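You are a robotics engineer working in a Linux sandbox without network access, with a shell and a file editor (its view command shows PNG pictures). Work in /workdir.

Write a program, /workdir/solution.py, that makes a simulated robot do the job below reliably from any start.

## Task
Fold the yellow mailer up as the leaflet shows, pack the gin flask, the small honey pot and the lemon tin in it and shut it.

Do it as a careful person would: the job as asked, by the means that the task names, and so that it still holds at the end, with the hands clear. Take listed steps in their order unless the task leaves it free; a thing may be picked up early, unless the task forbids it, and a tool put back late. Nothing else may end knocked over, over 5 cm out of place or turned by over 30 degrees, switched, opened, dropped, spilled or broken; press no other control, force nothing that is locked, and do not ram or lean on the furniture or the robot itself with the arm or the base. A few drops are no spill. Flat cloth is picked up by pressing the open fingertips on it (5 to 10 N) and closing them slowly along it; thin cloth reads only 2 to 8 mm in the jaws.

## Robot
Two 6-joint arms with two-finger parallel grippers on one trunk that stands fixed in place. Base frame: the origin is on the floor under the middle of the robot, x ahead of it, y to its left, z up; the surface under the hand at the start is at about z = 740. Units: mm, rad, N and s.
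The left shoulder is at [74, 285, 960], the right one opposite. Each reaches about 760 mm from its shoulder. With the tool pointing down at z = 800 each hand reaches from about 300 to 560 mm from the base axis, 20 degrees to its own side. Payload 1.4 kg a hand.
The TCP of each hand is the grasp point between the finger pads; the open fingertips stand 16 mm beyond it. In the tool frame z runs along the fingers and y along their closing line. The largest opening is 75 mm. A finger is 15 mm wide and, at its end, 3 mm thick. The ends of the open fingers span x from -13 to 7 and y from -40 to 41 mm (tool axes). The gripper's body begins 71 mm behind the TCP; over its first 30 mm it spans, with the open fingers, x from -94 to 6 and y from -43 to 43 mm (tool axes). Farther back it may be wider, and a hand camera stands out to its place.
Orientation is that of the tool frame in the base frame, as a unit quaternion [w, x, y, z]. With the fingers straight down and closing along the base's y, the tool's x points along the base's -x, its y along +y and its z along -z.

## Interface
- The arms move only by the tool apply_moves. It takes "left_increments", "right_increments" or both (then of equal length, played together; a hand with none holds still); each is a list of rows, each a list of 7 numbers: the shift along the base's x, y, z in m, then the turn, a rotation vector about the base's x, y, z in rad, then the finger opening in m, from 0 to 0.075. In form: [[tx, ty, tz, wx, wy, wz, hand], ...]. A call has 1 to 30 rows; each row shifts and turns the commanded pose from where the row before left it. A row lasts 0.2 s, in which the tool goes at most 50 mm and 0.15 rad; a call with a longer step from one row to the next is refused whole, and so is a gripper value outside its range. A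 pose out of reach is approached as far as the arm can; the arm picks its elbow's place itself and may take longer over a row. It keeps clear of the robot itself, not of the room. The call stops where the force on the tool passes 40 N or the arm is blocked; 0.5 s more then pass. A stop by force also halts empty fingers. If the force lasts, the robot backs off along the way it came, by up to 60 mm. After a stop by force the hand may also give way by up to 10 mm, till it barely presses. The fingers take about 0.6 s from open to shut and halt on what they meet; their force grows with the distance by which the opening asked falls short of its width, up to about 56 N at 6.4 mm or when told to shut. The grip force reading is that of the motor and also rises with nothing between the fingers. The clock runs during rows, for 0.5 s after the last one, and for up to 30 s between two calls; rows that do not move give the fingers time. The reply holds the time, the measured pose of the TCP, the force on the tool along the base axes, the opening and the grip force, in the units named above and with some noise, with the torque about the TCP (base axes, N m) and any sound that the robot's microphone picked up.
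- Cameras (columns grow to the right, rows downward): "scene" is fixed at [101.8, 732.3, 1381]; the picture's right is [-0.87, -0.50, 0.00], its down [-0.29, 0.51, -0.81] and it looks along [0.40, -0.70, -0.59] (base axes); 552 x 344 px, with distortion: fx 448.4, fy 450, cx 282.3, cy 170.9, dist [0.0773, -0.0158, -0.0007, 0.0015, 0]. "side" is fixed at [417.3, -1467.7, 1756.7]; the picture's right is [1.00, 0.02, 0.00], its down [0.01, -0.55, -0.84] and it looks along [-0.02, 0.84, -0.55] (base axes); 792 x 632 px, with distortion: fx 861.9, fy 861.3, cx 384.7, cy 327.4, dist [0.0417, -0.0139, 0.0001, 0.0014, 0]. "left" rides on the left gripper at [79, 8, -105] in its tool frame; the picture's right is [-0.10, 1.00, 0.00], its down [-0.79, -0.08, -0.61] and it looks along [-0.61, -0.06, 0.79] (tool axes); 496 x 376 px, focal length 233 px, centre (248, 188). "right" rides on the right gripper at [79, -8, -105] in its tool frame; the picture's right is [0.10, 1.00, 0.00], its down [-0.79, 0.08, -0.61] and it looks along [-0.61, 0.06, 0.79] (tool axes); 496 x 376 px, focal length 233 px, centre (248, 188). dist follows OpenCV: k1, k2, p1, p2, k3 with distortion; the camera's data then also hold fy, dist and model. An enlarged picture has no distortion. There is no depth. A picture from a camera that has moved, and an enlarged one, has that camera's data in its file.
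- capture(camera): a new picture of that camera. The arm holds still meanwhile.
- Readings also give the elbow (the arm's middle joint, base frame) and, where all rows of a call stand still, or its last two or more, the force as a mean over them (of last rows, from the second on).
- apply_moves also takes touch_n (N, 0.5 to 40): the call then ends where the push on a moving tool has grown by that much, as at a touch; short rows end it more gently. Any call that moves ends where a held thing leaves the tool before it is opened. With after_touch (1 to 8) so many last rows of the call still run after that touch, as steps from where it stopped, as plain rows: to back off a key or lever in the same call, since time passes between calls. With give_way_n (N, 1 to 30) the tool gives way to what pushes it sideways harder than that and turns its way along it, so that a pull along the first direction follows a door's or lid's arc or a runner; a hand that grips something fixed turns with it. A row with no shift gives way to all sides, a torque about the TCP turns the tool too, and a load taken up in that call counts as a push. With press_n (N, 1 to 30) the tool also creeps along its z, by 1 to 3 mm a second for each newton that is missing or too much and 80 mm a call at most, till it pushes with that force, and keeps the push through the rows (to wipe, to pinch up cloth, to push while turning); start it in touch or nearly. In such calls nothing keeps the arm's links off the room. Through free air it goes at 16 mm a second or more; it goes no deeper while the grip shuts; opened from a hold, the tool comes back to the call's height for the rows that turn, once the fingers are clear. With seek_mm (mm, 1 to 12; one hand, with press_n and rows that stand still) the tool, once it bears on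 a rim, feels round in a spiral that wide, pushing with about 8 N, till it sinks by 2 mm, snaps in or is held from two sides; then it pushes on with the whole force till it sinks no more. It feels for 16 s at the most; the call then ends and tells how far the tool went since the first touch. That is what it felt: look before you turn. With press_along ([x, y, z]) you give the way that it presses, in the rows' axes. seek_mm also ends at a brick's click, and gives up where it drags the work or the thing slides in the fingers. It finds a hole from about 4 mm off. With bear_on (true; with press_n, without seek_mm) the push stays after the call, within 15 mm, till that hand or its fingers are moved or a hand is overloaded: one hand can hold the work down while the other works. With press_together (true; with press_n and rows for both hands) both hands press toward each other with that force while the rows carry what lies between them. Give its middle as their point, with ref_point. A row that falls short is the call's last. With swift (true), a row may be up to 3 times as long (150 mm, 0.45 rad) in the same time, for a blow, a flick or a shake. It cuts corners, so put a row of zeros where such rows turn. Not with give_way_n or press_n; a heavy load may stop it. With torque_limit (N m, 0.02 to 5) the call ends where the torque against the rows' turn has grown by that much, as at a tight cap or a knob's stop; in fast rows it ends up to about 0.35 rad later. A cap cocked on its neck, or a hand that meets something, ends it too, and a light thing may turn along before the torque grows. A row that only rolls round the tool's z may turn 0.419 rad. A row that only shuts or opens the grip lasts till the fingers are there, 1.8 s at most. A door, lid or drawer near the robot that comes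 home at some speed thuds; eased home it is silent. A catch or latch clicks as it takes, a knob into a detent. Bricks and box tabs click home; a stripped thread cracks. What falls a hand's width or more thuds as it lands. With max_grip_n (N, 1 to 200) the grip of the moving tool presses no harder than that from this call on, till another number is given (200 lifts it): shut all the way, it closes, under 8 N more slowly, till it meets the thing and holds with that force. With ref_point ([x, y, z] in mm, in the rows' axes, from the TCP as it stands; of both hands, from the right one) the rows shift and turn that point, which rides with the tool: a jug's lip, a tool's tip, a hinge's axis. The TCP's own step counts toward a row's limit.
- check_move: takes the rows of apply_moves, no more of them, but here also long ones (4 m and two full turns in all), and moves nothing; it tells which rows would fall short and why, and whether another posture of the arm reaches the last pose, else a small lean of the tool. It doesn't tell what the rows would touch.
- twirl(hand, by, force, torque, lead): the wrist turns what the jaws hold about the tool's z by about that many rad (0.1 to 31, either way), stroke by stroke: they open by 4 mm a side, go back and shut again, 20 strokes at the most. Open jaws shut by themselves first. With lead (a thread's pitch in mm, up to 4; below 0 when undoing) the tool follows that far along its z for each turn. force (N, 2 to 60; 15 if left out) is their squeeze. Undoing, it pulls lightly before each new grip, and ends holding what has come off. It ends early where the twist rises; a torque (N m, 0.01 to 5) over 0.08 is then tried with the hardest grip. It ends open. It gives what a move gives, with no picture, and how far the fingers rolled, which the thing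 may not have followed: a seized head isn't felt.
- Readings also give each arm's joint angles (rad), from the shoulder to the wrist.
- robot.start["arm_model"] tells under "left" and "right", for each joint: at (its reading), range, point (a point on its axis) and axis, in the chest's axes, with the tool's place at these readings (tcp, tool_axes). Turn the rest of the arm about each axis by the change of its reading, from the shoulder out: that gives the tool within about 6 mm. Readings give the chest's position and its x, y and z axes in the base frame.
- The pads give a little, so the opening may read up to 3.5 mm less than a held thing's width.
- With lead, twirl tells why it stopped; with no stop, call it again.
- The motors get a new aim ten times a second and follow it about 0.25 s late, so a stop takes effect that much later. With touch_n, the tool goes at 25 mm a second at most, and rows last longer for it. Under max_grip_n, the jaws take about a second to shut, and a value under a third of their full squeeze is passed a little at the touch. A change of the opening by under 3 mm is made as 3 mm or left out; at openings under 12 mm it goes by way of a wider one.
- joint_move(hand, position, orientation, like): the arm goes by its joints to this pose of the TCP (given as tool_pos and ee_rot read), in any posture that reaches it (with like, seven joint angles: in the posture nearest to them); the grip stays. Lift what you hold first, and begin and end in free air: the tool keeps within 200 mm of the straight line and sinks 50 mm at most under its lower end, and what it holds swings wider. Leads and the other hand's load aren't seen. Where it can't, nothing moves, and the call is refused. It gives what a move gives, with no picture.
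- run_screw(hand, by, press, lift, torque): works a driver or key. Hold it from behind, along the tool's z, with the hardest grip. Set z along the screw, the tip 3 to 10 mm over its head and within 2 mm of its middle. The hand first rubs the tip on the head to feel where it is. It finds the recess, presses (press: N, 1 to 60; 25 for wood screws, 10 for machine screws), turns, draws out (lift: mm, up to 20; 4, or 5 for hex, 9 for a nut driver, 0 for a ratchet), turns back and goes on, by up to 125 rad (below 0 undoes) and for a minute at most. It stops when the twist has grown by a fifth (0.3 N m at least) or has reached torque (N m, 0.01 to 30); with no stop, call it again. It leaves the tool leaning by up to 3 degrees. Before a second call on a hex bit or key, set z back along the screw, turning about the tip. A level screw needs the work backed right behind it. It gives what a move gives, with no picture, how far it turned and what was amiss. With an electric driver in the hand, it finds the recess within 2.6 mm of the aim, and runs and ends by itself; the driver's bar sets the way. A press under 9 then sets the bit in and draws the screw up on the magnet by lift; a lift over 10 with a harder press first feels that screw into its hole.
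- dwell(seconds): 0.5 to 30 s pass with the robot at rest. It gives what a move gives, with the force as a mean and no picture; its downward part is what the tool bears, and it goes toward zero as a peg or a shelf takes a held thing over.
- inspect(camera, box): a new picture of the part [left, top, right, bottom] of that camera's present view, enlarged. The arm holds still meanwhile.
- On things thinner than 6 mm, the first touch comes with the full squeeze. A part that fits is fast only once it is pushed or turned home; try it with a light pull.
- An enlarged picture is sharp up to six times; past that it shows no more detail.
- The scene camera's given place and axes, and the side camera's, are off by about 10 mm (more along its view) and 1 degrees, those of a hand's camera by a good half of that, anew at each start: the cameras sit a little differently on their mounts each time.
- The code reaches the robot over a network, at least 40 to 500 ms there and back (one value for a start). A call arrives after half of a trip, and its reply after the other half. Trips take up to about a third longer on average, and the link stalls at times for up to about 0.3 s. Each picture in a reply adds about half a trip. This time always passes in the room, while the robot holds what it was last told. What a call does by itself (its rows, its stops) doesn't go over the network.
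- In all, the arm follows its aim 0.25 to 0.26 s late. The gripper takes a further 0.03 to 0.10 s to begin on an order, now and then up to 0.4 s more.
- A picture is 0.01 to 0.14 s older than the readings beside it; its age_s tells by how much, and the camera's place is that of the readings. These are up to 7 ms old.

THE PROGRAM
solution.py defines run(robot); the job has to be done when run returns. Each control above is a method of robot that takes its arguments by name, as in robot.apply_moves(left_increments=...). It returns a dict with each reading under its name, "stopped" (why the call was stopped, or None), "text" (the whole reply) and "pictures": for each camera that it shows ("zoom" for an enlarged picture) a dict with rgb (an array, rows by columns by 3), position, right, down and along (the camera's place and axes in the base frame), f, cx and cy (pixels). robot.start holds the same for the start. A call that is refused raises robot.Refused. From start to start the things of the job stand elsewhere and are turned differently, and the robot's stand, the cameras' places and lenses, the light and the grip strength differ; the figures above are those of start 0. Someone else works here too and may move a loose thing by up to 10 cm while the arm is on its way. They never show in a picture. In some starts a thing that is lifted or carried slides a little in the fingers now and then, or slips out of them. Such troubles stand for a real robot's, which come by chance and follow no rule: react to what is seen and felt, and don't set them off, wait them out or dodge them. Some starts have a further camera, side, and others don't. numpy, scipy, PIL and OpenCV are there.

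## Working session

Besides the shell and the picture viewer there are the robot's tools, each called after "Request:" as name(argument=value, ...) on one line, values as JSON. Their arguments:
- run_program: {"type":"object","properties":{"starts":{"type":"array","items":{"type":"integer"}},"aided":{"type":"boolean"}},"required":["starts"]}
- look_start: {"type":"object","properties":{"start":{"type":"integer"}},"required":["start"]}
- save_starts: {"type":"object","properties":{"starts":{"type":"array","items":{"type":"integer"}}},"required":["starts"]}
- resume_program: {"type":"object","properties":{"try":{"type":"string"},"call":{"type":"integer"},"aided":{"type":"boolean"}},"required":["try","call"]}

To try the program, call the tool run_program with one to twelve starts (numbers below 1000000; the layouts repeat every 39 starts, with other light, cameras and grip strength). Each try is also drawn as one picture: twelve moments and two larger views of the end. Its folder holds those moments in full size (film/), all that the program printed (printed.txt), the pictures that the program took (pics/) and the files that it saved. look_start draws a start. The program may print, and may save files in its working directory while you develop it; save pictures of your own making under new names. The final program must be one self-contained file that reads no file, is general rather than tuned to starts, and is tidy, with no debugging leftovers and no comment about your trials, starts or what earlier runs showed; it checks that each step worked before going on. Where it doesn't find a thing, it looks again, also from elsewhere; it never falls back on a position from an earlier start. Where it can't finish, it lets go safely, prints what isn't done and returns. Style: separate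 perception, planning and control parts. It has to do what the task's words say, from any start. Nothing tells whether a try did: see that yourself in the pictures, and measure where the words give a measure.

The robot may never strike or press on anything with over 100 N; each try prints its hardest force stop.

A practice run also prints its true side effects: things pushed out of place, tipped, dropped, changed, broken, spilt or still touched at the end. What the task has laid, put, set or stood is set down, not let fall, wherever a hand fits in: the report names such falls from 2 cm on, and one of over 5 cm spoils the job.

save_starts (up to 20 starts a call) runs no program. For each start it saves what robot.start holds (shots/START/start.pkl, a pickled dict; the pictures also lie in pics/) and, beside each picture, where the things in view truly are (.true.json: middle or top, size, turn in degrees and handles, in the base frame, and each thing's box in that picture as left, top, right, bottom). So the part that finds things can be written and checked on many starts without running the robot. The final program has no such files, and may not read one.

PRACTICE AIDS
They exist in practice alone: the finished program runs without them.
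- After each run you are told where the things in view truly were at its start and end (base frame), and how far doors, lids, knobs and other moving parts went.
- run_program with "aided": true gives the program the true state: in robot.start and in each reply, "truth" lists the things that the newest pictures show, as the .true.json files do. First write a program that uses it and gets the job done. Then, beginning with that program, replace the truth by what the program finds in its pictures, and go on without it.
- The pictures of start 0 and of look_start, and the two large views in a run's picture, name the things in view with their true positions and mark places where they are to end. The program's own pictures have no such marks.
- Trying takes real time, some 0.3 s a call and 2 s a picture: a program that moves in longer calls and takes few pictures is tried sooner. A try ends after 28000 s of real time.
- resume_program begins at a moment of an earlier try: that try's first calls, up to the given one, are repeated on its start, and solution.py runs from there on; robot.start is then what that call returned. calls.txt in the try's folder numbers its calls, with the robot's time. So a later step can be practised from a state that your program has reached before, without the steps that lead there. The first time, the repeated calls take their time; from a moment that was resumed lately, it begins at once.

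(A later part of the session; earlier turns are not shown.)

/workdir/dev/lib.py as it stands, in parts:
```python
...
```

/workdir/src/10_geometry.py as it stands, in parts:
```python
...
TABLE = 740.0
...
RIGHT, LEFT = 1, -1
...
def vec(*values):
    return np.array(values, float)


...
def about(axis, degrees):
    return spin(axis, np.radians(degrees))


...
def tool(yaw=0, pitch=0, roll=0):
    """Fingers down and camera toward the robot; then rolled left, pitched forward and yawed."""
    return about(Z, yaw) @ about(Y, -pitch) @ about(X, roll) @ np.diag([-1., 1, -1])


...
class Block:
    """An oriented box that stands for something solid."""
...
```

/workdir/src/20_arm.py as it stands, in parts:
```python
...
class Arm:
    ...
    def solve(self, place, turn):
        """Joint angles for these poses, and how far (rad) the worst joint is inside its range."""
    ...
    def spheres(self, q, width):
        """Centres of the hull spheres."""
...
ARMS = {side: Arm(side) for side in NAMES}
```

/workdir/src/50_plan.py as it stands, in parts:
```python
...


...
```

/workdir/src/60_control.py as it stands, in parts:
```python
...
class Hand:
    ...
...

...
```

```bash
        turns, origins = (np.array([frame[k] for frame in frames.values()])[number] for k in (0, 1))
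        points, tangents, outward = (np.einsum('nij,nj->ni', turns, v) for v in (flat, tangents, outward))
        points += origins
        points += CARD / 2 * turns[..., 2] * np.sign(((view.place - points) * turns[..., 2]).sum(1))[:, None]
        pixels, normals, gradients = view.edge_frames(points, tangents, outward)
        covered = view.silhouette(self.mailer.outlines()).astype('f4')
        margin = 2.5 + CARD * view.focal / np.maximum(view.depth(points), 30)[:, None] * vec(0.7, 1.5)
        clear = sample(covered, pixels[:, None] + margin[..., None] * normals[:, None]).max(1) < 0.3
        keep = clear & (view.depth(points) > 30) & (sample(view.seen, pixels)[0] > 0.9)
        points, gradients, number = points[keep], gradients[keep], number[keep]
        jacobian = np.zeros((len(points), len(self.change)))
        for column, name in enumerate(self.names):
            if name in ('x', 'y'):
                jacobian[:, column] = gradients[:, POSE.index(name)]
                continue
            if name == 'yaw':
                pivot, axis, moved = self.mailer.centre, Z, 1
            else:
                (turn, origin), (_, point, axis, _) = frames[name], PANELS[name]
                pivot, axis = origin + turn @ point, turn @ axis
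                moved = np.array([name in lineage(panel) for panel in PANELS])[number]
            jacobian[:, column] = np.radians(np.cross(points - pivot, gradients) @ axis) * moved
        camera = -np.hstack([gradients, np.cross(points - view.place, gradients)])
        jacobian[:, self.slices[self.views.index(view) - len(self.views)]] = camera
        if self.learners:
            jacobian[:, self.slices[1 + self.learners.index(view.calibration)]] = camera @ view.twists
        return pixels[keep], normals[keep], jacobian, 0.35 + 0.45 * norm(gradients)

    def finger_edges(self, view):
        """The outline of the view's own fingers, which moves only with the camera's seat."""
        points, tangents, outward = (v @ view.hand.T for v in finger_samples(view.width))
        points = view.place + (points + view.tip + view.nudge[:3] - view.place) @ rotation_of(view.nudge[3:]).T
        pixels, normals, gradients = view.edge_frames(points, tangents, outward)
        jacobian = np.zeros((len(points), len(self.change)))
        end = self.slices[1 + self.learners.index(view.calibration)].stop
        jacobian[:, end - 6:end] = -np.hstack([gradients, np.cross(points - view.place, gradients)]) @ view.twists[:, 10:]
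        return pixels, normals, jacobian, np.full(len(points), 0.9)

    def improve(self, shrink):
        frames, rows = self.mailer.frames(), []
        self.found = self.expected = 0
        for view in self.views:
            for finger in (False, True)[:1 + bool(self.learners)]:
                pixels, normals, jacobian, noise = self.finger_edges(view) if finger else self.card_edges(view, frames)
                if not len(pixels):
                    continue
                spread = np.sqrt(((jacobian @ self.vague) * jacobian).sum(1))
                reach = np.minimum(2.2 * spread, 45) * shrink + 2 + 2 * noise
                offsets = view.steps(pixels, normals, reach, finger)
                good = np.isfinite(offsets)
                rows.append((jacobian[good], offsets[good], np.maximum(noise, reach / 4)[good]))
                if not finger:
                    self.found += (np.abs(offsets[good]) < 1 + 2 * noise[good]).sum()
                    self.expected += len(pixels)
        if not rows:
            return
        jacobian, offsets, noise = (np.concatenate(part) for part in zip(*rows))
        step = np.zeros(len(self.change))
        for softness in (4, 2, 1.5, 1.5):
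            weights = 1 / (1 + ((offsets - jacobian @ step) / (softness * noise)) ** 2) / (3 * noise ** 2)
            self.covariance = np.linalg.inv(jacobian.T @ (jacobian * weights[:, None]) + self.prior)
            step = self.covariance @ (jacobian.T @ (weights * offsets) - self.prior @ self.change)
        self.apply(step)

    def apply(self, step):
        self.change += step
        for name, amount in zip(self.names, step):
            if name in POSE:
                setattr(self.mailer, name, getattr(self.mailer, name) + amount)
            else:
                self.mailer.angles[name] += amount
        for calibration, part in zip(self.learners, self.slices[1:]):
            calibration.value = calibration.value + step[part]
        for view, part in zip(self.views, self.slices[-len(self.views):]):
            view.nudge = view.nudge + step[part]
            view.aim()


def scores(points, weights, poses, views, blur):
    """For each pose (x, y, yaw) of some points: how well their weights match the yellow in the views."""
    turns = about(Z, poses[:, 2])[:, :2, :2]
    flat = np.einsum('hij,pj->hpi', turns, points[:, :2]) + poses[:, None, :2]
    placed = np.dstack([flat, np.broadcast_to(points[:, 2], flat.shape[:2])]).astype('f4')
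    return sum(sample(cv2.GaussianBlur(view.evidence, (0, 0), blur), view.project(placed)) @ weights for view in views)


def best_pose(points, weights, views, middle, span, count=2500):
    """The pose within middle +- span at which the points match the views best, and its score."""
    random = np.random.default_rng(0)
    poses = middle + span * random.uniform(-1, 1, (count, 3))
    spacing = 2 * span / count ** (1 / 3)
    for blur, kept in ((7, 30), (5, 20), (3, 10), (2, 6), (1, 3), (1, 1)):
        score = scores(points, weights, poses, views, blur)
        order = np.argsort(-score)[:kept]
        best, spacing = poses[order], spacing * 0.55
        poses = np.vstack([best, (best + spacing * random.normal(size=(600 // kept, kept, 3))).reshape(-1, 3)])
    return best[0], score[order[0]]


def search_mailer(mailer, views, span):
    """Where, within so many mm and degrees of its last pose, the mailer covers the most yellow."""
    points = []
    for name, (turn, origin) in mailer.at(0, 0, 0).frames().items():
        outline = PANELS[name][3]
        cells = itertools.product(*(np.arange(a + 6, b, 22) for a, b in zip(outline.min(0)[:2], outline.max(0)[:2])))
        polygon = outline[:, :2].astype('f4')
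        points += [origin + turn @ vec(*cell, 0) for cell in cells if cv2.pointPolygonTest(polygon, cell, False) > 0]
    pose, score = best_pose(np.array(points), np.full(len(points), 1 / len(points)), views,
                            vec(mailer.x, mailer.y, mailer.yaw), vec(*span))
    return mailer.at(*pose), score

E
cat > src/50_plan.py <<'E'

# ======================================================================================
# Planning: what stands where, and free ways between
# ======================================================================================

@dataclass
class World:
    """All that is known about the counter."""
    mailer: Mailer = None
    things: dict = field(default_factory=dict)
    fixtures: list = field(default_factory=list)
    edge: float = 200.

    def solids(self, mailer=True, but=None):
        blocks = self.fixtures + [thing.block() for name, thing in self.things.items() if name != but]
        return blocks + (self.mailer.blocks() if mailer and self.mailer else [])


def clearance(centres, radii, blocks):
    """For each set of spheres, the gap to the nearest block."""
    if not blocks:
        return np.full(centres.shape[:-2], 1e3)
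    turns = np.array([block.turn for block in blocks], 'f4')
    origins = np.array([block.centre @ block.turn for block in blocks], 'f4').ravel()
    halves = np.array([block.half for block in blocks], 'f4').ravel()
    local = centres.reshape(-1, 3).astype('f4') @ np.hstack(turns) - origins
    outside = np.maximum(np.abs(local) - halves, 0).reshape(*centres.shape[:-1], -1, 3)
    return (np.sqrt(np.einsum('...i,...i', outside, outside).min(-1)) - radii).min(-1)


def arm_gap(a, b):
    """The gap between the hulls of the two arms."""
    squares = (a * a).sum(-1)[..., :, None] + (b * b).sum(-1)[..., None, :] - 2 * a @ np.swapaxes(b, -1, -2)
    return (np.sqrt(np.maximum(squares, 0)) - RADII[:, None] - RADII).min((-1, -2))


def body_gap(arm, centres):
    """The gap that a hand has to spare toward the robot's trunk, its own column and the counter."""
    column = norm(centres[..., HULL[:, 0] == 0, :2] - arm.foot[:2]).min(-1) - 130
    counter = (centres[..., ~FINGER, 2] - RADII[~FINGER]).min(-1) - TABLE - 2
    return np.minimum(np.minimum(column, counter), clearance(centres, RADII, [TRUNK]) - 15)


class Router:
    """Finds a way for one arm, straight in its joints or over a few stops, that touches nothing."""
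    MARGIN = 14

    def __init__(self, arm, width, blocks, other, load=None):
        self.arm, self.width, self.blocks, self.other, self.load = arm, width, blocks, other, load

    def gaps(self, q):
        centres = self.arm.spheres(q, self.width)
        gap = np.minimum(clearance(centres, RADII, self.blocks), (centres[..., 2] - RADII).min(-1) - TABLE)
        if self.load is not None:
            place, turn = self.arm.pose(q)
            carried = place[..., None, :] + self.load[:, :3] @ np.swapaxes(turn, -1, -2)
            gap = np.minimum(gap, clearance(carried, self.load[:, 3], self.blocks))
            gap = np.minimum(gap, (carried[..., 2] - self.load[:, 3]).min(-1) - TABLE)
        return np.minimum(gap, np.minimum(body_gap(self.arm, centres), arm_gap(centres, self.other) - 8) + 8)

    def line(self, a, b):
        count = int(np.abs(b - a) @ vec(420, 450, 350, 230, 190, 90) / 26) + 1
        return a + (b - a) * np.linspace(0, 1, count + 1)[:, None]

    def route(self, start, end):
        """Joint angles from start to end, or None."""
        ends = np.array([start, end])
        places, turns = self.arm.pose(ends)
        tight = self.gaps(ends)

        def free(a, b):
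            q = self.line(a, b)
            away = norm(self.arm.pose(q)[0][:, None] - places)
            return (self.gaps(q) >= np.minimum(self.MARGIN, (tight - 2 + 0.15 * away).min(1))).all()

        if free(start, end):
            return [end]
        exits = []
        for q, place, turn, forward in zip(ends, places, turns, (True, False)):
            shifts = [h * Z for h in (50, 110, 180)] + [h * Z - d * turn[:, 2] for d, h in ((60, 0), (60, 70), (110, 0))]
            stops, room = self.arm.solve(place + np.array(shifts), np.array([turn] * len(shifts)))
            exits.append([q] + [stop for stop in stops[room > 0.02] if (free(q, stop) if forward else free(stop, q))])
        pairs = sorted(itertools.product(*exits), key=lambda p: norm(p[0] - start) + norm(p[1] - p[0]) + norm(end - p[1]))
        for a, b in pairs[1:14]:
            if free(a, b):
                return [a, b, end]
        random = np.random.default_rng(0)
        stops = (start + end) / 2 + random.normal(size=(120, 6)) * vec(0.35, 0.35, 0.35, 0.4, 0.35, 0.4)
        stops = stops[self.arm.solve(*self.arm.pose(stops))[1] > 0.05]
        stops = stops[self.gaps(stops) > 2 * self.MARGIN]
        for stop in sorted(stops, key=lambda q: norm(q - start) + norm(q - end))[:12]:
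            a = next((q for q in exits[0] if free(q, stop)), None)
            b = None if a is None else next((q for q in exits[1] if free(stop, q)), None)
            if b is not None:
                return [a, stop, b, end]
        return None


def viewpoints(arm, target, turns, distances):
    """Hand poses whose camera sees the target in the free upper part of its picture."""
    turns = np.array([turn for turn in turns for _ in distances])
    reach = np.tile(distances, len(turns) // len(distances))[:, None]
    places = target - reach * (turns @ unit(vec(-0.4, 0, 1))) - turns @ arm.camera[0]
    return places, turns

E
cat > src/60_control.py <<'E'

# ======================================================================================
# Control
# ======================================================================================

@dataclass
class Goal:
    """A waypoint of a hand; what is left out stays. at is the point of the hand that goes to place."""
    place: np.ndarray = None
    turn: np.ndarray = None
    width: float = None
    force: np.ndarray = None
    at: np.ndarray = None

    def after(self, last):
        """This waypoint in full, for the point between the fingertips."""
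        turn = last.turn if self.turn is None else self.turn
        place = last.place if self.place is None else self.place - (0 if self.at is None else turn @ self.at)
        return Goal(place, turn, last.width if self.width is None else self.width,
                    last.force if self.force is None else np.asarray(self.force, float))

    def moved(self, shift):
        return replace(self, place=self.place + shift)


NO_FORCE = np.zeros(3)


class Hand:
    """The state of one arm's control. Its soft joints are led by their friction and the wanted push."""
    STIFFNESS = vec(80, 80, 80, 12, 10, 10) * 1000
    FRICTION = vec(5, 11, 9, 7.5, 7, 5.5) / 1000

    def __init__(self, side, reading):
        self.arm, self.name = ARMS[side], NAMES[side]
        self.calibration = Calibration(self.arm)
        self.lag, self.bias, self.load = self.FRICTION.copy(), np.zeros(6), None
        self.read(reading)
        self.reset(self.width)

    def read(self, reading):
        self.joints = np.array(reading[self.name + '_joint angles'])[Arm.JOINTS]
        self.width = reading[self.name + '_width']
        self.push = np.array(reading[self.name + '_contact_force'])

    def true_joints(self):
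        return self.joints + self.calibration.offsets(self.joints)

    def reset(self, width):
        """Take up the arm where it is, as the robot does after a stop."""
        self.command, self.slack, self.bias = self.joints.copy(), np.zeros(6), np.zeros(6)
        self.rebase(width)

    def rebase(self, width):
        self.q = self.true_joints()
        self.goal = Goal(*self.arm.pose(self.q), width, NO_FORCE)

    def tip(self, at=NO_FORCE):
        place, turn = self.arm.pose(self.true_joints())
        return place + turn @ at

    def give(self, direction, at):
        """How many mm the hand gives way per newton along a direction."""
        levers = self.arm.levers(self.q, self.goal.place + self.goal.turn @ at)
        return ((levers @ direction) ** 2 / self.STIFFNESS).sum()

    def commands(self, path, forces):
        """Joint commands that make the arm follow these true joint angles and push with these forces."""
        slack, slacks = self.slack, []
        for step in np.diff(np.vstack([self.q, path]), axis=0):
            slack = np.clip(slack + step / 0.002, -1, 1)
            slacks.append(slack)
        torque = (self.arm.levers(path) @ forces[..., None])[..., 0]
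        readings = path - self.calibration.offsets(path - self.calibration.offsets(path))
        return readings + self.lag * slacks + self.bias + torque / self.STIFFNESS, slack

    def adapt(self):
        """Learn friction and sag from where a free move ended."""
        error = np.clip(self.command - self.joints - self.lag * self.slack - self.bias, -0.012, 0.012)
        self.lag = np.clip(self.lag + 0.12 * error * self.slack, 0.3 * self.FRICTION, 2.2 * self.FRICTION)
        self.bias = self.bias + 0.12 * error


class Rig:
    """Moves the two hands along checked paths and takes pictures with their cameras."""
    ROOM, GAP = -0.01, -2

    def __init__(self, robot):
        self.robot, self.world, self.heard = robot, World(), ''
        self.hands = {side: Hand(side, robot.start) for side in NAMES}

    def hull(self, side):
        hand = self.hands[side]
        return hand.arm.spheres(hand.q, hand.goal.width)

    def move(self, goals, step=25, hold=0, free=False, **options):
        """Lead the hands through their waypoints, side by side; free says that nothing is touched."""
        goals = {side: way if isinstance(way, list) else [way] for side, way in goals.items()}
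        last = {side: self.hands[side].goal for side in goals}
        rows = {side: [] for side in goals}
        for k in range(max(map(len, goals.values()))):
            ahead = {side: way[min(k, len(way) - 1)].after(last[side]) for side, way in goals.items()}
            twist = {side: vector_of(ahead[side].turn @ last[side].turn.T) for side in goals}
            count = max(max(norm(ahead[side].place - last[side].place) / step, norm(twist[side]) / 0.11,
                            norm(ahead[side].force - last[side].force) / 5, 1) for side in goals)
            share = np.linspace(0, 1, int(np.ceil(count)) + 1)[1:]
            for side, (a, b) in ((side, (last[side], ahead[side])) for side in goals):
                rows[side].append((a.place + share[:, None] * (b.place - a.place),
                                   spin(unit(twist[side]), share * norm(twist[side])) @ a.turn,
                                   np.full(len(share), b.width), a.force + share[:, None] * (b.force - a.force)))
            last = ahead
        plans = {}
        for side, parts in rows.items():
            places, turns, widths, forces = (np.concatenate(part) for part in zip(*parts))
            path, room = ARMS[side].solve(places, turns)
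            if room.min() < self.ROOM and room[room.argmin():].min() < room[0] - 1e-3 or room[-1] < self.ROOM:
                raise Infeasible(f'the {NAMES[side]} hand cannot reach')
            plans[side] = path, widths, forces
        self.check(plans)
        self.play(plans, last, hold, free, options)

    def check(self, plans):
        hulls = {side: ARMS[side].spheres(*plans[side][:2]) if side in plans else self.hull(side) for side in NAMES}
        gaps = {'the other arm': arm_gap(hulls[RIGHT], hulls[LEFT]) - 4}
        for side in plans:
            gaps[f'the robot with its {NAMES[side]} hand'] = body_gap(ARMS[side], hulls[side])
            gaps[f'a fixture with its {NAMES[side]} hand'] = clearance(hulls[side], RADII, self.world.fixtures) - 6
        for what, gap in gaps.items():
            if gap.min() < min(self.GAP, gap[0] - 1) or gap[-1] < min(self.GAP, gap[0]):
                raise Infeasible('a move would meet ' + what)

    def router(self, side, width, but=None):
        return Router(ARMS[side], width, self.world.solids(but=but), self.hull(-side), self.hands[side].load)

    def travel(self, side, goal, but=None):
        """Bring a hand to a pose through free air, round whatever is in the way."""
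        hand = self.hands[side]
        goal = replace(goal, force=NO_FORCE).after(hand.goal)
        end, room = hand.arm.solve(goal.place, goal.turn)
        router = self.router(side, goal.width, but)
        if room < self.ROOM or router.gaps(end) < self.GAP - 4:
            raise Infeasible(f'the {hand.name} hand cannot get there')
        stops = self.route(router, hand.q, end)
        if stops is None:
            raise Infeasible(f'the {hand.name} hand finds no free way')
        path = np.vstack([router.line(a, b)[1:] for a, b in zip([hand.q] + stops, stops)])
        self.play({side: (path, np.full(len(path), goal.width), np.zeros((len(path), 3)))}, {side: goal}, 0, True, {})

    def route(self, router, start, end):
        return router.route(start, end)

    def play(self, plans, goals, hold, free, options):
        """Turn joint paths into rows and send them."""
        commands, slacks, rows = {}, {}, []
        for side, (path, widths, forces) in plans.items():
            hand = self.hands[side]
            commands[side], slacks[side] = hand.commands(path, forces)
            places, turns = hand.arm.pose(np.vstack([hand.command, commands[side]]))
            shifts = np.diff(places - TIP * turns[..., 2], axis=0) / 1000
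            twists = vector_of(turns[1:] @ np.swapaxes(turns[:-1], 1, 2))
            rows.append(np.column_stack([shifts, twists, np.clip(widths, 0, OPEN) / 1000]))
        rows = np.stack(rows, 1)
        parts = np.maximum(norm(rows[..., :3]) / 0.049, norm(rows[..., 3:6]) / 0.148).max(1).astype(int) + 1
        rows[..., :6] /= parts[:, None, None]
        rows = np.concatenate([np.repeat(rows, parts, 0)] + [rows[-1:] * np.eye(7)[6]] * hold)
        for first in range(0, len(rows), 30):
            increments = {NAMES[side] + '_increments': rows[first:first + 30, k].tolist() for k, side in enumerate(plans)}
            trouble = self.send(increments, options)
            if trouble:
                return self.interrupted(trouble, goals)
        for side, hand in ((side, self.hands[side]) for side in plans):
            hand.command, hand.slack, hand.q, hand.goal = commands[side][-1], slacks[side], plans[side][0][-1], goals[side]
            if free:
                hand.adapt()

    def send(self, increments, options):
        """Send rows; tells what cut them short, if anything did."""
        try:
            reply = self.robot.apply_moves(**increments, **options)
        except self.robot.Refused as refusal:
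            return f'refused: {refusal}'
        for hand in self.hands.values():
            hand.read(reply)
        self.heard += ' '.join(line for line in reply['text'].split('\n') if line.startswith('heard'))
        return reply['stopped'] or ('a row fell short' if 'short by' in reply['text'] else None)

    def interrupted(self, trouble, goals):
        """After a stop both arms are taken up anew; card that snaps out of the jaws is no reason to give up."""
        wanted = {side: goals.get(side, hand.goal) for side, hand in self.hands.items()}
        for side, hand in self.hands.items():
            hand.reset(wanted[side].width)
        if 'held thing' not in trouble or any(hand.load is not None for hand in self.hands.values()):
            raise Setback(trouble)
        self.move(wanted, step=8)

    def settle(self, side, tolerance=1.8):
        """Repeat the last free waypoint until the hand stands on it."""
        hand = self.hands[side]
        for _ in range(3):
            error = norm(hand.tip() - hand.goal.place)
            if error < tolerance:
                return
            if error > 25:
                raise Setback(f'the {hand.name} hand is held up')
            hand.q = hand.true_joints()
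            self.move({side: Goal()}, free=True)

    def view(self, side, picture=None):
        """What a hand's camera sees now."""
        hand, other = self.hands[side], self.hands[-side]
        picture = picture or self.robot.capture(camera=hand.name)['pictures'][hand.name]
        q = other.true_joints()
        joints = other.arm.chain(q)[2]
        limbs = np.vstack([np.linspace(joints[k], joints[k + 1], 7) for k in (1, 2)])
        hull = np.vstack([other.arm.spheres(q, other.width), limbs]), np.r_[RADII, np.full(len(limbs), 45)]
        return View(picture, hand.calibration, hand.width, hull)

E
cat > src/70_survey.py <<'E'

# ======================================================================================
# Skills: getting to know the counter
# ======================================================================================

def rest(side):
    return Goal(vec(290, -290 * side, 960), tool(0, 12), OPEN)


def attitudes(side):
    """Hand orientations to look from, the plain ones first."""
    triples = itertools.product((0, 30, -30, 60, 90, -60), (10, 30, -10, 50), (0, 25, -25))
    triples = sorted(triples, key=lambda t: abs(t[0]) + abs(t[1] - 15) + 1.5 * abs(t[2]))
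    return [tool(side * yaw, pitch, side * roll) for yaw, pitch, roll in triples]


def register(view, mailer, span):
    """Fit one view to the flat blank on its own, and draw from it a first idea of its arm's errors."""
    seen, score = search_mailer(mailer, [view], span)
    turn = about(Z, mailer.yaw - seen.yaw)
    view.nudge = np.r_[mailer.centre + turn @ (view.place - seen.centre) - view.place, vector_of(turn)]
    view.aim()
    return Fit(mailer, dict.fromkeys(POSE, 0.01), [view], wobble=14)


def survey(rig):
    world = rig.world
    views = [rig.view(side, rig.robot.start['pictures'][name]) for side, name in NAMES.items()]
    world.fixtures = [Block('unknown', vec(800, 0, 800), vec(330, 900, 300)), Block('unknown', vec(500, 0, 740), vec(400, 900, 50))]
    for side in (LEFT, RIGHT):
        for place, pitch in (((290, 250, 950), -14), ((310, 300, 1000), 28)):
            rig.travel(side, Goal(vec(*place) * [1, -side, 1], tool(0, pitch), OPEN))
            views.append(rig.view(side))
    world.mailer, _ = search_mailer(Mailer(400, 0, 0), views, (220, 260, 180))
    world.fixtures = [Block('unknown', vec(800, 300, 800), vec(330, 320, 300)), Block('unknown', vec(500, 0, 740), vec(400, 900, 35))]
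    for side in (LEFT, RIGHT):
        arm = ARMS[side]
        places, turns = viewpoints(arm, world.mailer.centre, attitudes(side), (230, 300))
        q, room = arm.solve(places, turns)
        q = q[(room > 0.12) & (rig.router(side, OPEN).gaps(q) > 30)]
        chosen = [rig.hands[side].q]
        for _ in range(7):
            chosen.append(q[norm(q[:, None] - chosen).min(1).argmax()])
        chosen = chosen[1:]
        for k in range(7):
            stop = chosen.pop(int(norm(chosen - rig.hands[side].q).argmin()))
            rig.travel(side, Goal(*arm.pose(stop), (OPEN, 40)[k % 2]))
            views.append(rig.view(side))
        rig.travel(side, rest(side))


def run(robot):
    survey(Rig(robot))
E
cat > dev/wrap.py <<'E'


# ---- development wrapper (not part of the final program) ----
import pickle, time, traceback, os, sys
np.set_printoptions(precision=1, suppress=True, linewidth=220)
exec(open('/workdir/dev/hooks.py').read())
E
cat > dev/hooks.py <<'E'
LOG=[None]; DATA={'views':[],'moves':[]}
def log(*a):
    if LOG[0] is None: LOG[0]=open('log.txt','w')
    print(*a,file=LOG[0],flush=True)
class Spy:
    def __init__(s,r): s.r=r; s.start=r.start; s.Refused=r.Refused; s.last=r.start; s.n=0; s.truth={}; s.note(r.start)
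    def note(s,r): s.truth.update({t['name']:t for t in r.get('truth',[])})
    def __getattr__(s,k):
        def f(**kw):
            s.n+=1; r=getattr(s.r,k)(**kw); s.last=r; s.note(r)
            if r.get('stopped') or 'short by' in r['text']: log(s.n,'STOP',r['stopped'],[l for l in r['text'].split('\n') if 'short by' in l][:1])
            return r
        return f
_view=Rig.view
def view(s,side,picture=None):
    picture=picture or s.robot.capture(camera=NAMES[side])['pictures'][NAMES[side]]
    v=_view(s,side,picture); DATA['views'].append(dict(side=side,pic=picture,width=v.width,other=v.other_arm,truth=dict(s.robot.truth),cal=s.hands[side].calibration.value.copy(),n=s.robot.n)); return v
Rig.view=view
_adapt=Hand.adapt
def adapt(s): DATA['moves'].append((s.name,s.command.copy(),s.joints.copy(),s.slack.copy(),s.lag.copy(),s.bias.copy())); _adapt(s)
Hand.adapt=adapt
_run=run
def run(robot):
    t=time.process_time(); spy=Spy(robot)
    try: _run(spy)
    except Exception: log(traceback.format_exc()[-1500:])
    log('END calls',spy.n,'cpu %.0f'%(time.process_time()-t)); pickle.dump(DATA,open('data.pkl','wb'))
E
cat > build.sh <<'E'
#!/bin/bash
cd /workdir; cat src/*.py > solution.py
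[ "$1" = final ] || cat dev/wrap.py >> solution.py
python3 -c "import ast;ast.parse(open('solution.py').read())"
E
chmod +x build.sh; ./build.sh; cat > dev/lib.py <<'E'
import glob,pickle,json,time,sys
exec(''.join(open(f).read() for f in sorted(glob.glob('/workdir/src/*.py'))))
np.set_printoptions(precision=1,suppress=True,linewidth=220)
def start(k): return pickle.load(open(f'/workdir/shots/{k%39}/start.pkl','rb'))
def truths(k):
    T={}
    for f in glob.glob(f'/workdir/shots/{k%39}/pics/*.true.json'): T.update({t['name']:t for t in json.load(open(f))['things']})
    return T
class Fake:
    """perfect robot without pictures"""
    class Refused(Exception): pass
    def __init__(s,k): s.start=start(k); s.r=dict(s.start); s.rows=0
    def apply_moves(s,**kw):
        for side,h in NAMES.items():
            if h+'_increments' in kw:
                A=ARMS[side]; p,R=A.pose(np.array(s.r[h+'_joint angles'])[A.JOINTS]); p=p-16*R[:,2]
                for r in kw[h+'_increments']: p=p+1000*np.array(r[:3]); R=rotation_of(np.array(r[3:6]))@R; s.rows+=1
                s.r[h+'_joint angles']=np.insert(A.solve(p+16*R[:,2],R)[0],2,0); s.r[h+'_width']=r[6]*1000
        return s.r
    def capture(s,camera): return s.start
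E
cat > /tmp/a.py <<'E'
exec(open('/workdir/dev/lib.py').read())
for k in range(0,39,2):
    t=time.time(); f=Fake(k); rig=Rig(f); m=truths(k)['yellow mailer']
    try: survey(rig)
    except Exception as e: print('EXC',repr(e))
    w=rig.world.mailer; print(k,vec(w.x-m['centre'][0],w.y-m['centre'][1],wrap(w.yaw-m['yaw'])),f.rows,round(time.time()-t,1))
E
python3 /tmp/a.py
```

```text
EXC Infeasible('the left hand cannot get there')Traceback (most recent call last):
  File "/tmp/a.py", line 6, in <module>
    w=rig.world.mailer; print(k,vec(w.x-m['centre'][0],w.y-m['centre'][1],wrap(w.yaw-m['yaw'])),f.rows,round(time.time()-t,1))
                                    ^^^
AttributeError: 'NoneType' object has no attribute 'x'
```

```bash
cd /workdir && cat > /tmp/b.py <<'E'
exec(open('/workdir/dev/lib.py').read())
A=ARMS[LEFT]
for pitch in(-20,-14,-8,0,28):
  for z in (920,950,1000):
    o=[]
    for x in(260,290,320,350):
        q,r=A.solve(vec(x,250,z),tool(0,pitch)); o.append(f'{np.degrees(r):4.0f}/{body_gap(A,A.spheres(q,75)):3.0f}')
    print(pitch,z,*o)
S=np.array([np.r_[start(k)['left_tool_pos'],start(k)['right_tool_pos']] for k in range(39)]); print(S.min(0),S.max(0))
E
python3 /tmp/b.py
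```

```text
-20 920    8/ 41    6/ 70    3/ 99   -1/128
-20 950    1/ 41   -1/ 70   -4/ 99   -8/128
-20 1000  -10/ 41  -12/ 70  -15/ 99  -20/128
-14 920   12/ 26   11/ 54    8/ 83    5/113
-14 950    5/ 26    4/ 54    2/ 83   -1/113
-14 1000   -6/ 26   -7/ 54  -10/ 83  -13/113
-8 920   17/ 11   16/ 40   14/ 69   12/ 98
-8 950   10/ 11    9/ 40    8/ 69    5/ 98
-8 1000   -2/ 11   -2/ 40   -4/ 69   -7/ 98
0 920   23/ -6   23/ 21   22/ 50   21/ 79
0 950   16/ -6   16/ 21   15/ 50   14/ 79
0 1000    4/ -6    4/ 21    4/ 50    2/ 79
28 920   35/-51   39/-26   43/  1   48/ 29
28 950   35/-51   39/-26   42/  1   44/ 29
28 1000   24/-51   28/-26   31/  1   33/ 29
[ 252.2  -30.   952.   258.7 -578.5  950.6] [ 357.   201.1 1021.2  364.9  -49.2 1021.7]
```

```bash
cd /workdir && sed -i 's/(((290, 250, 950), -14), ((310, 300, 1000), 28))/(((290, 250, 930), -14), ((340, 270, 1000), 26))/; s/vec(290, -290 \* side, 960), tool(0, 12)/vec(320, -290 * side, 950), tool(0, 10)/' src/70_survey.py && python3 /tmp/a.py
```

```text
EXC Infeasible('the left hand cannot get there')Traceback (most recent call last):
  File "/tmp/a.py", line 6, in <module>
    w=rig.world.mailer; print(k,vec(w.x-m['centre'][0],w.y-m['centre'][1],wrap(w.yaw-m['yaw'])),f.rows,round(time.time()-t,1))
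                                    ^^^
AttributeError: 'NoneType' object has no attribute 'x'
```

```bash
cd /workdir && python3 - <<'E'
s=open('src/30_mailer.py').read()
s+='''
def leaflet_block(x, y, yaw, width=420):
    """The leaning leaflet and its prop, by the corner on the counter at the robot's right."""
    turn = about(Z, yaw) @ about(Y, 36)
    half = vec(70, width / 2, 165)
    return Block('leaflet', vec(x, y, TABLE) + turn @ half, half, turn)

'''
open('src/30_mailer.py','w').write(s)
s=open('src/70_survey.py').read()
s=s.replace("[Block('unknown', vec(800, 0, 800), vec(330, 900, 300)), Block('unknown', vec(500, 0, 740), vec(400, 900, 50))]","[leaflet_block(410, -60, 0, 900), Block('unknown', vec(500, 0, 740), vec(400, 900, 50))]")
s=s.replace("    world.fixtures = [Block('unknown', vec(800, 300, 800), vec(330, 320, 300)), Block('unknown', vec(500, 0, 740), vec(400, 900, 35))]\n","")
open('src/70_survey.py','w').write(s)
E
python3 /tmp/a.py
```

```text
0 [ 0.6  2.3 -0.6] 534 1.0
2 [ 9.9  6.9 -0.4] 548 0.9
4 [  7.  -10.1  -2.5] 461 1.0
6 [  3.1 -11.2  -0.9] 501 1.0
8 [ 6.4 -4.6  0.2] 536 0.9
10 [10.8 -9.2 -2.4] 626 0.9
12 [ 8.4 -3.  -0.2] 531 1.0
14 [14.5  9.2 -0.6] 605 1.0
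16 [  0.7 -13.8   2.2] 504 1.2
18 [ 9.3 -9.   1.9] 495 0.9
20 [ -0.1 -17.1   3. ] 619 1.0
22 [ -6.2 -22.4   2.3] 542 0.9
24 [ 9.8 18.3  2.1] 509 1.2
26 [-14.4  -1.6  -0.5] 523 0.9
28 [-2.8 -1.6 -1.6] 566 1.0
30 [-5.7 -9.5  0.7] 568 0.9
32 [-4.5  1.4  3.4] 518 0.9
34 [-19.6  18.8  -1.8] 625 1.0
36 [-23.4  -2.9   4.2] 536 1.0
38 [ 2.6 14.5  1.2] 599 1.0
```

```bash
cd /workdir && ./build.sh
```

```text
(no output)
```

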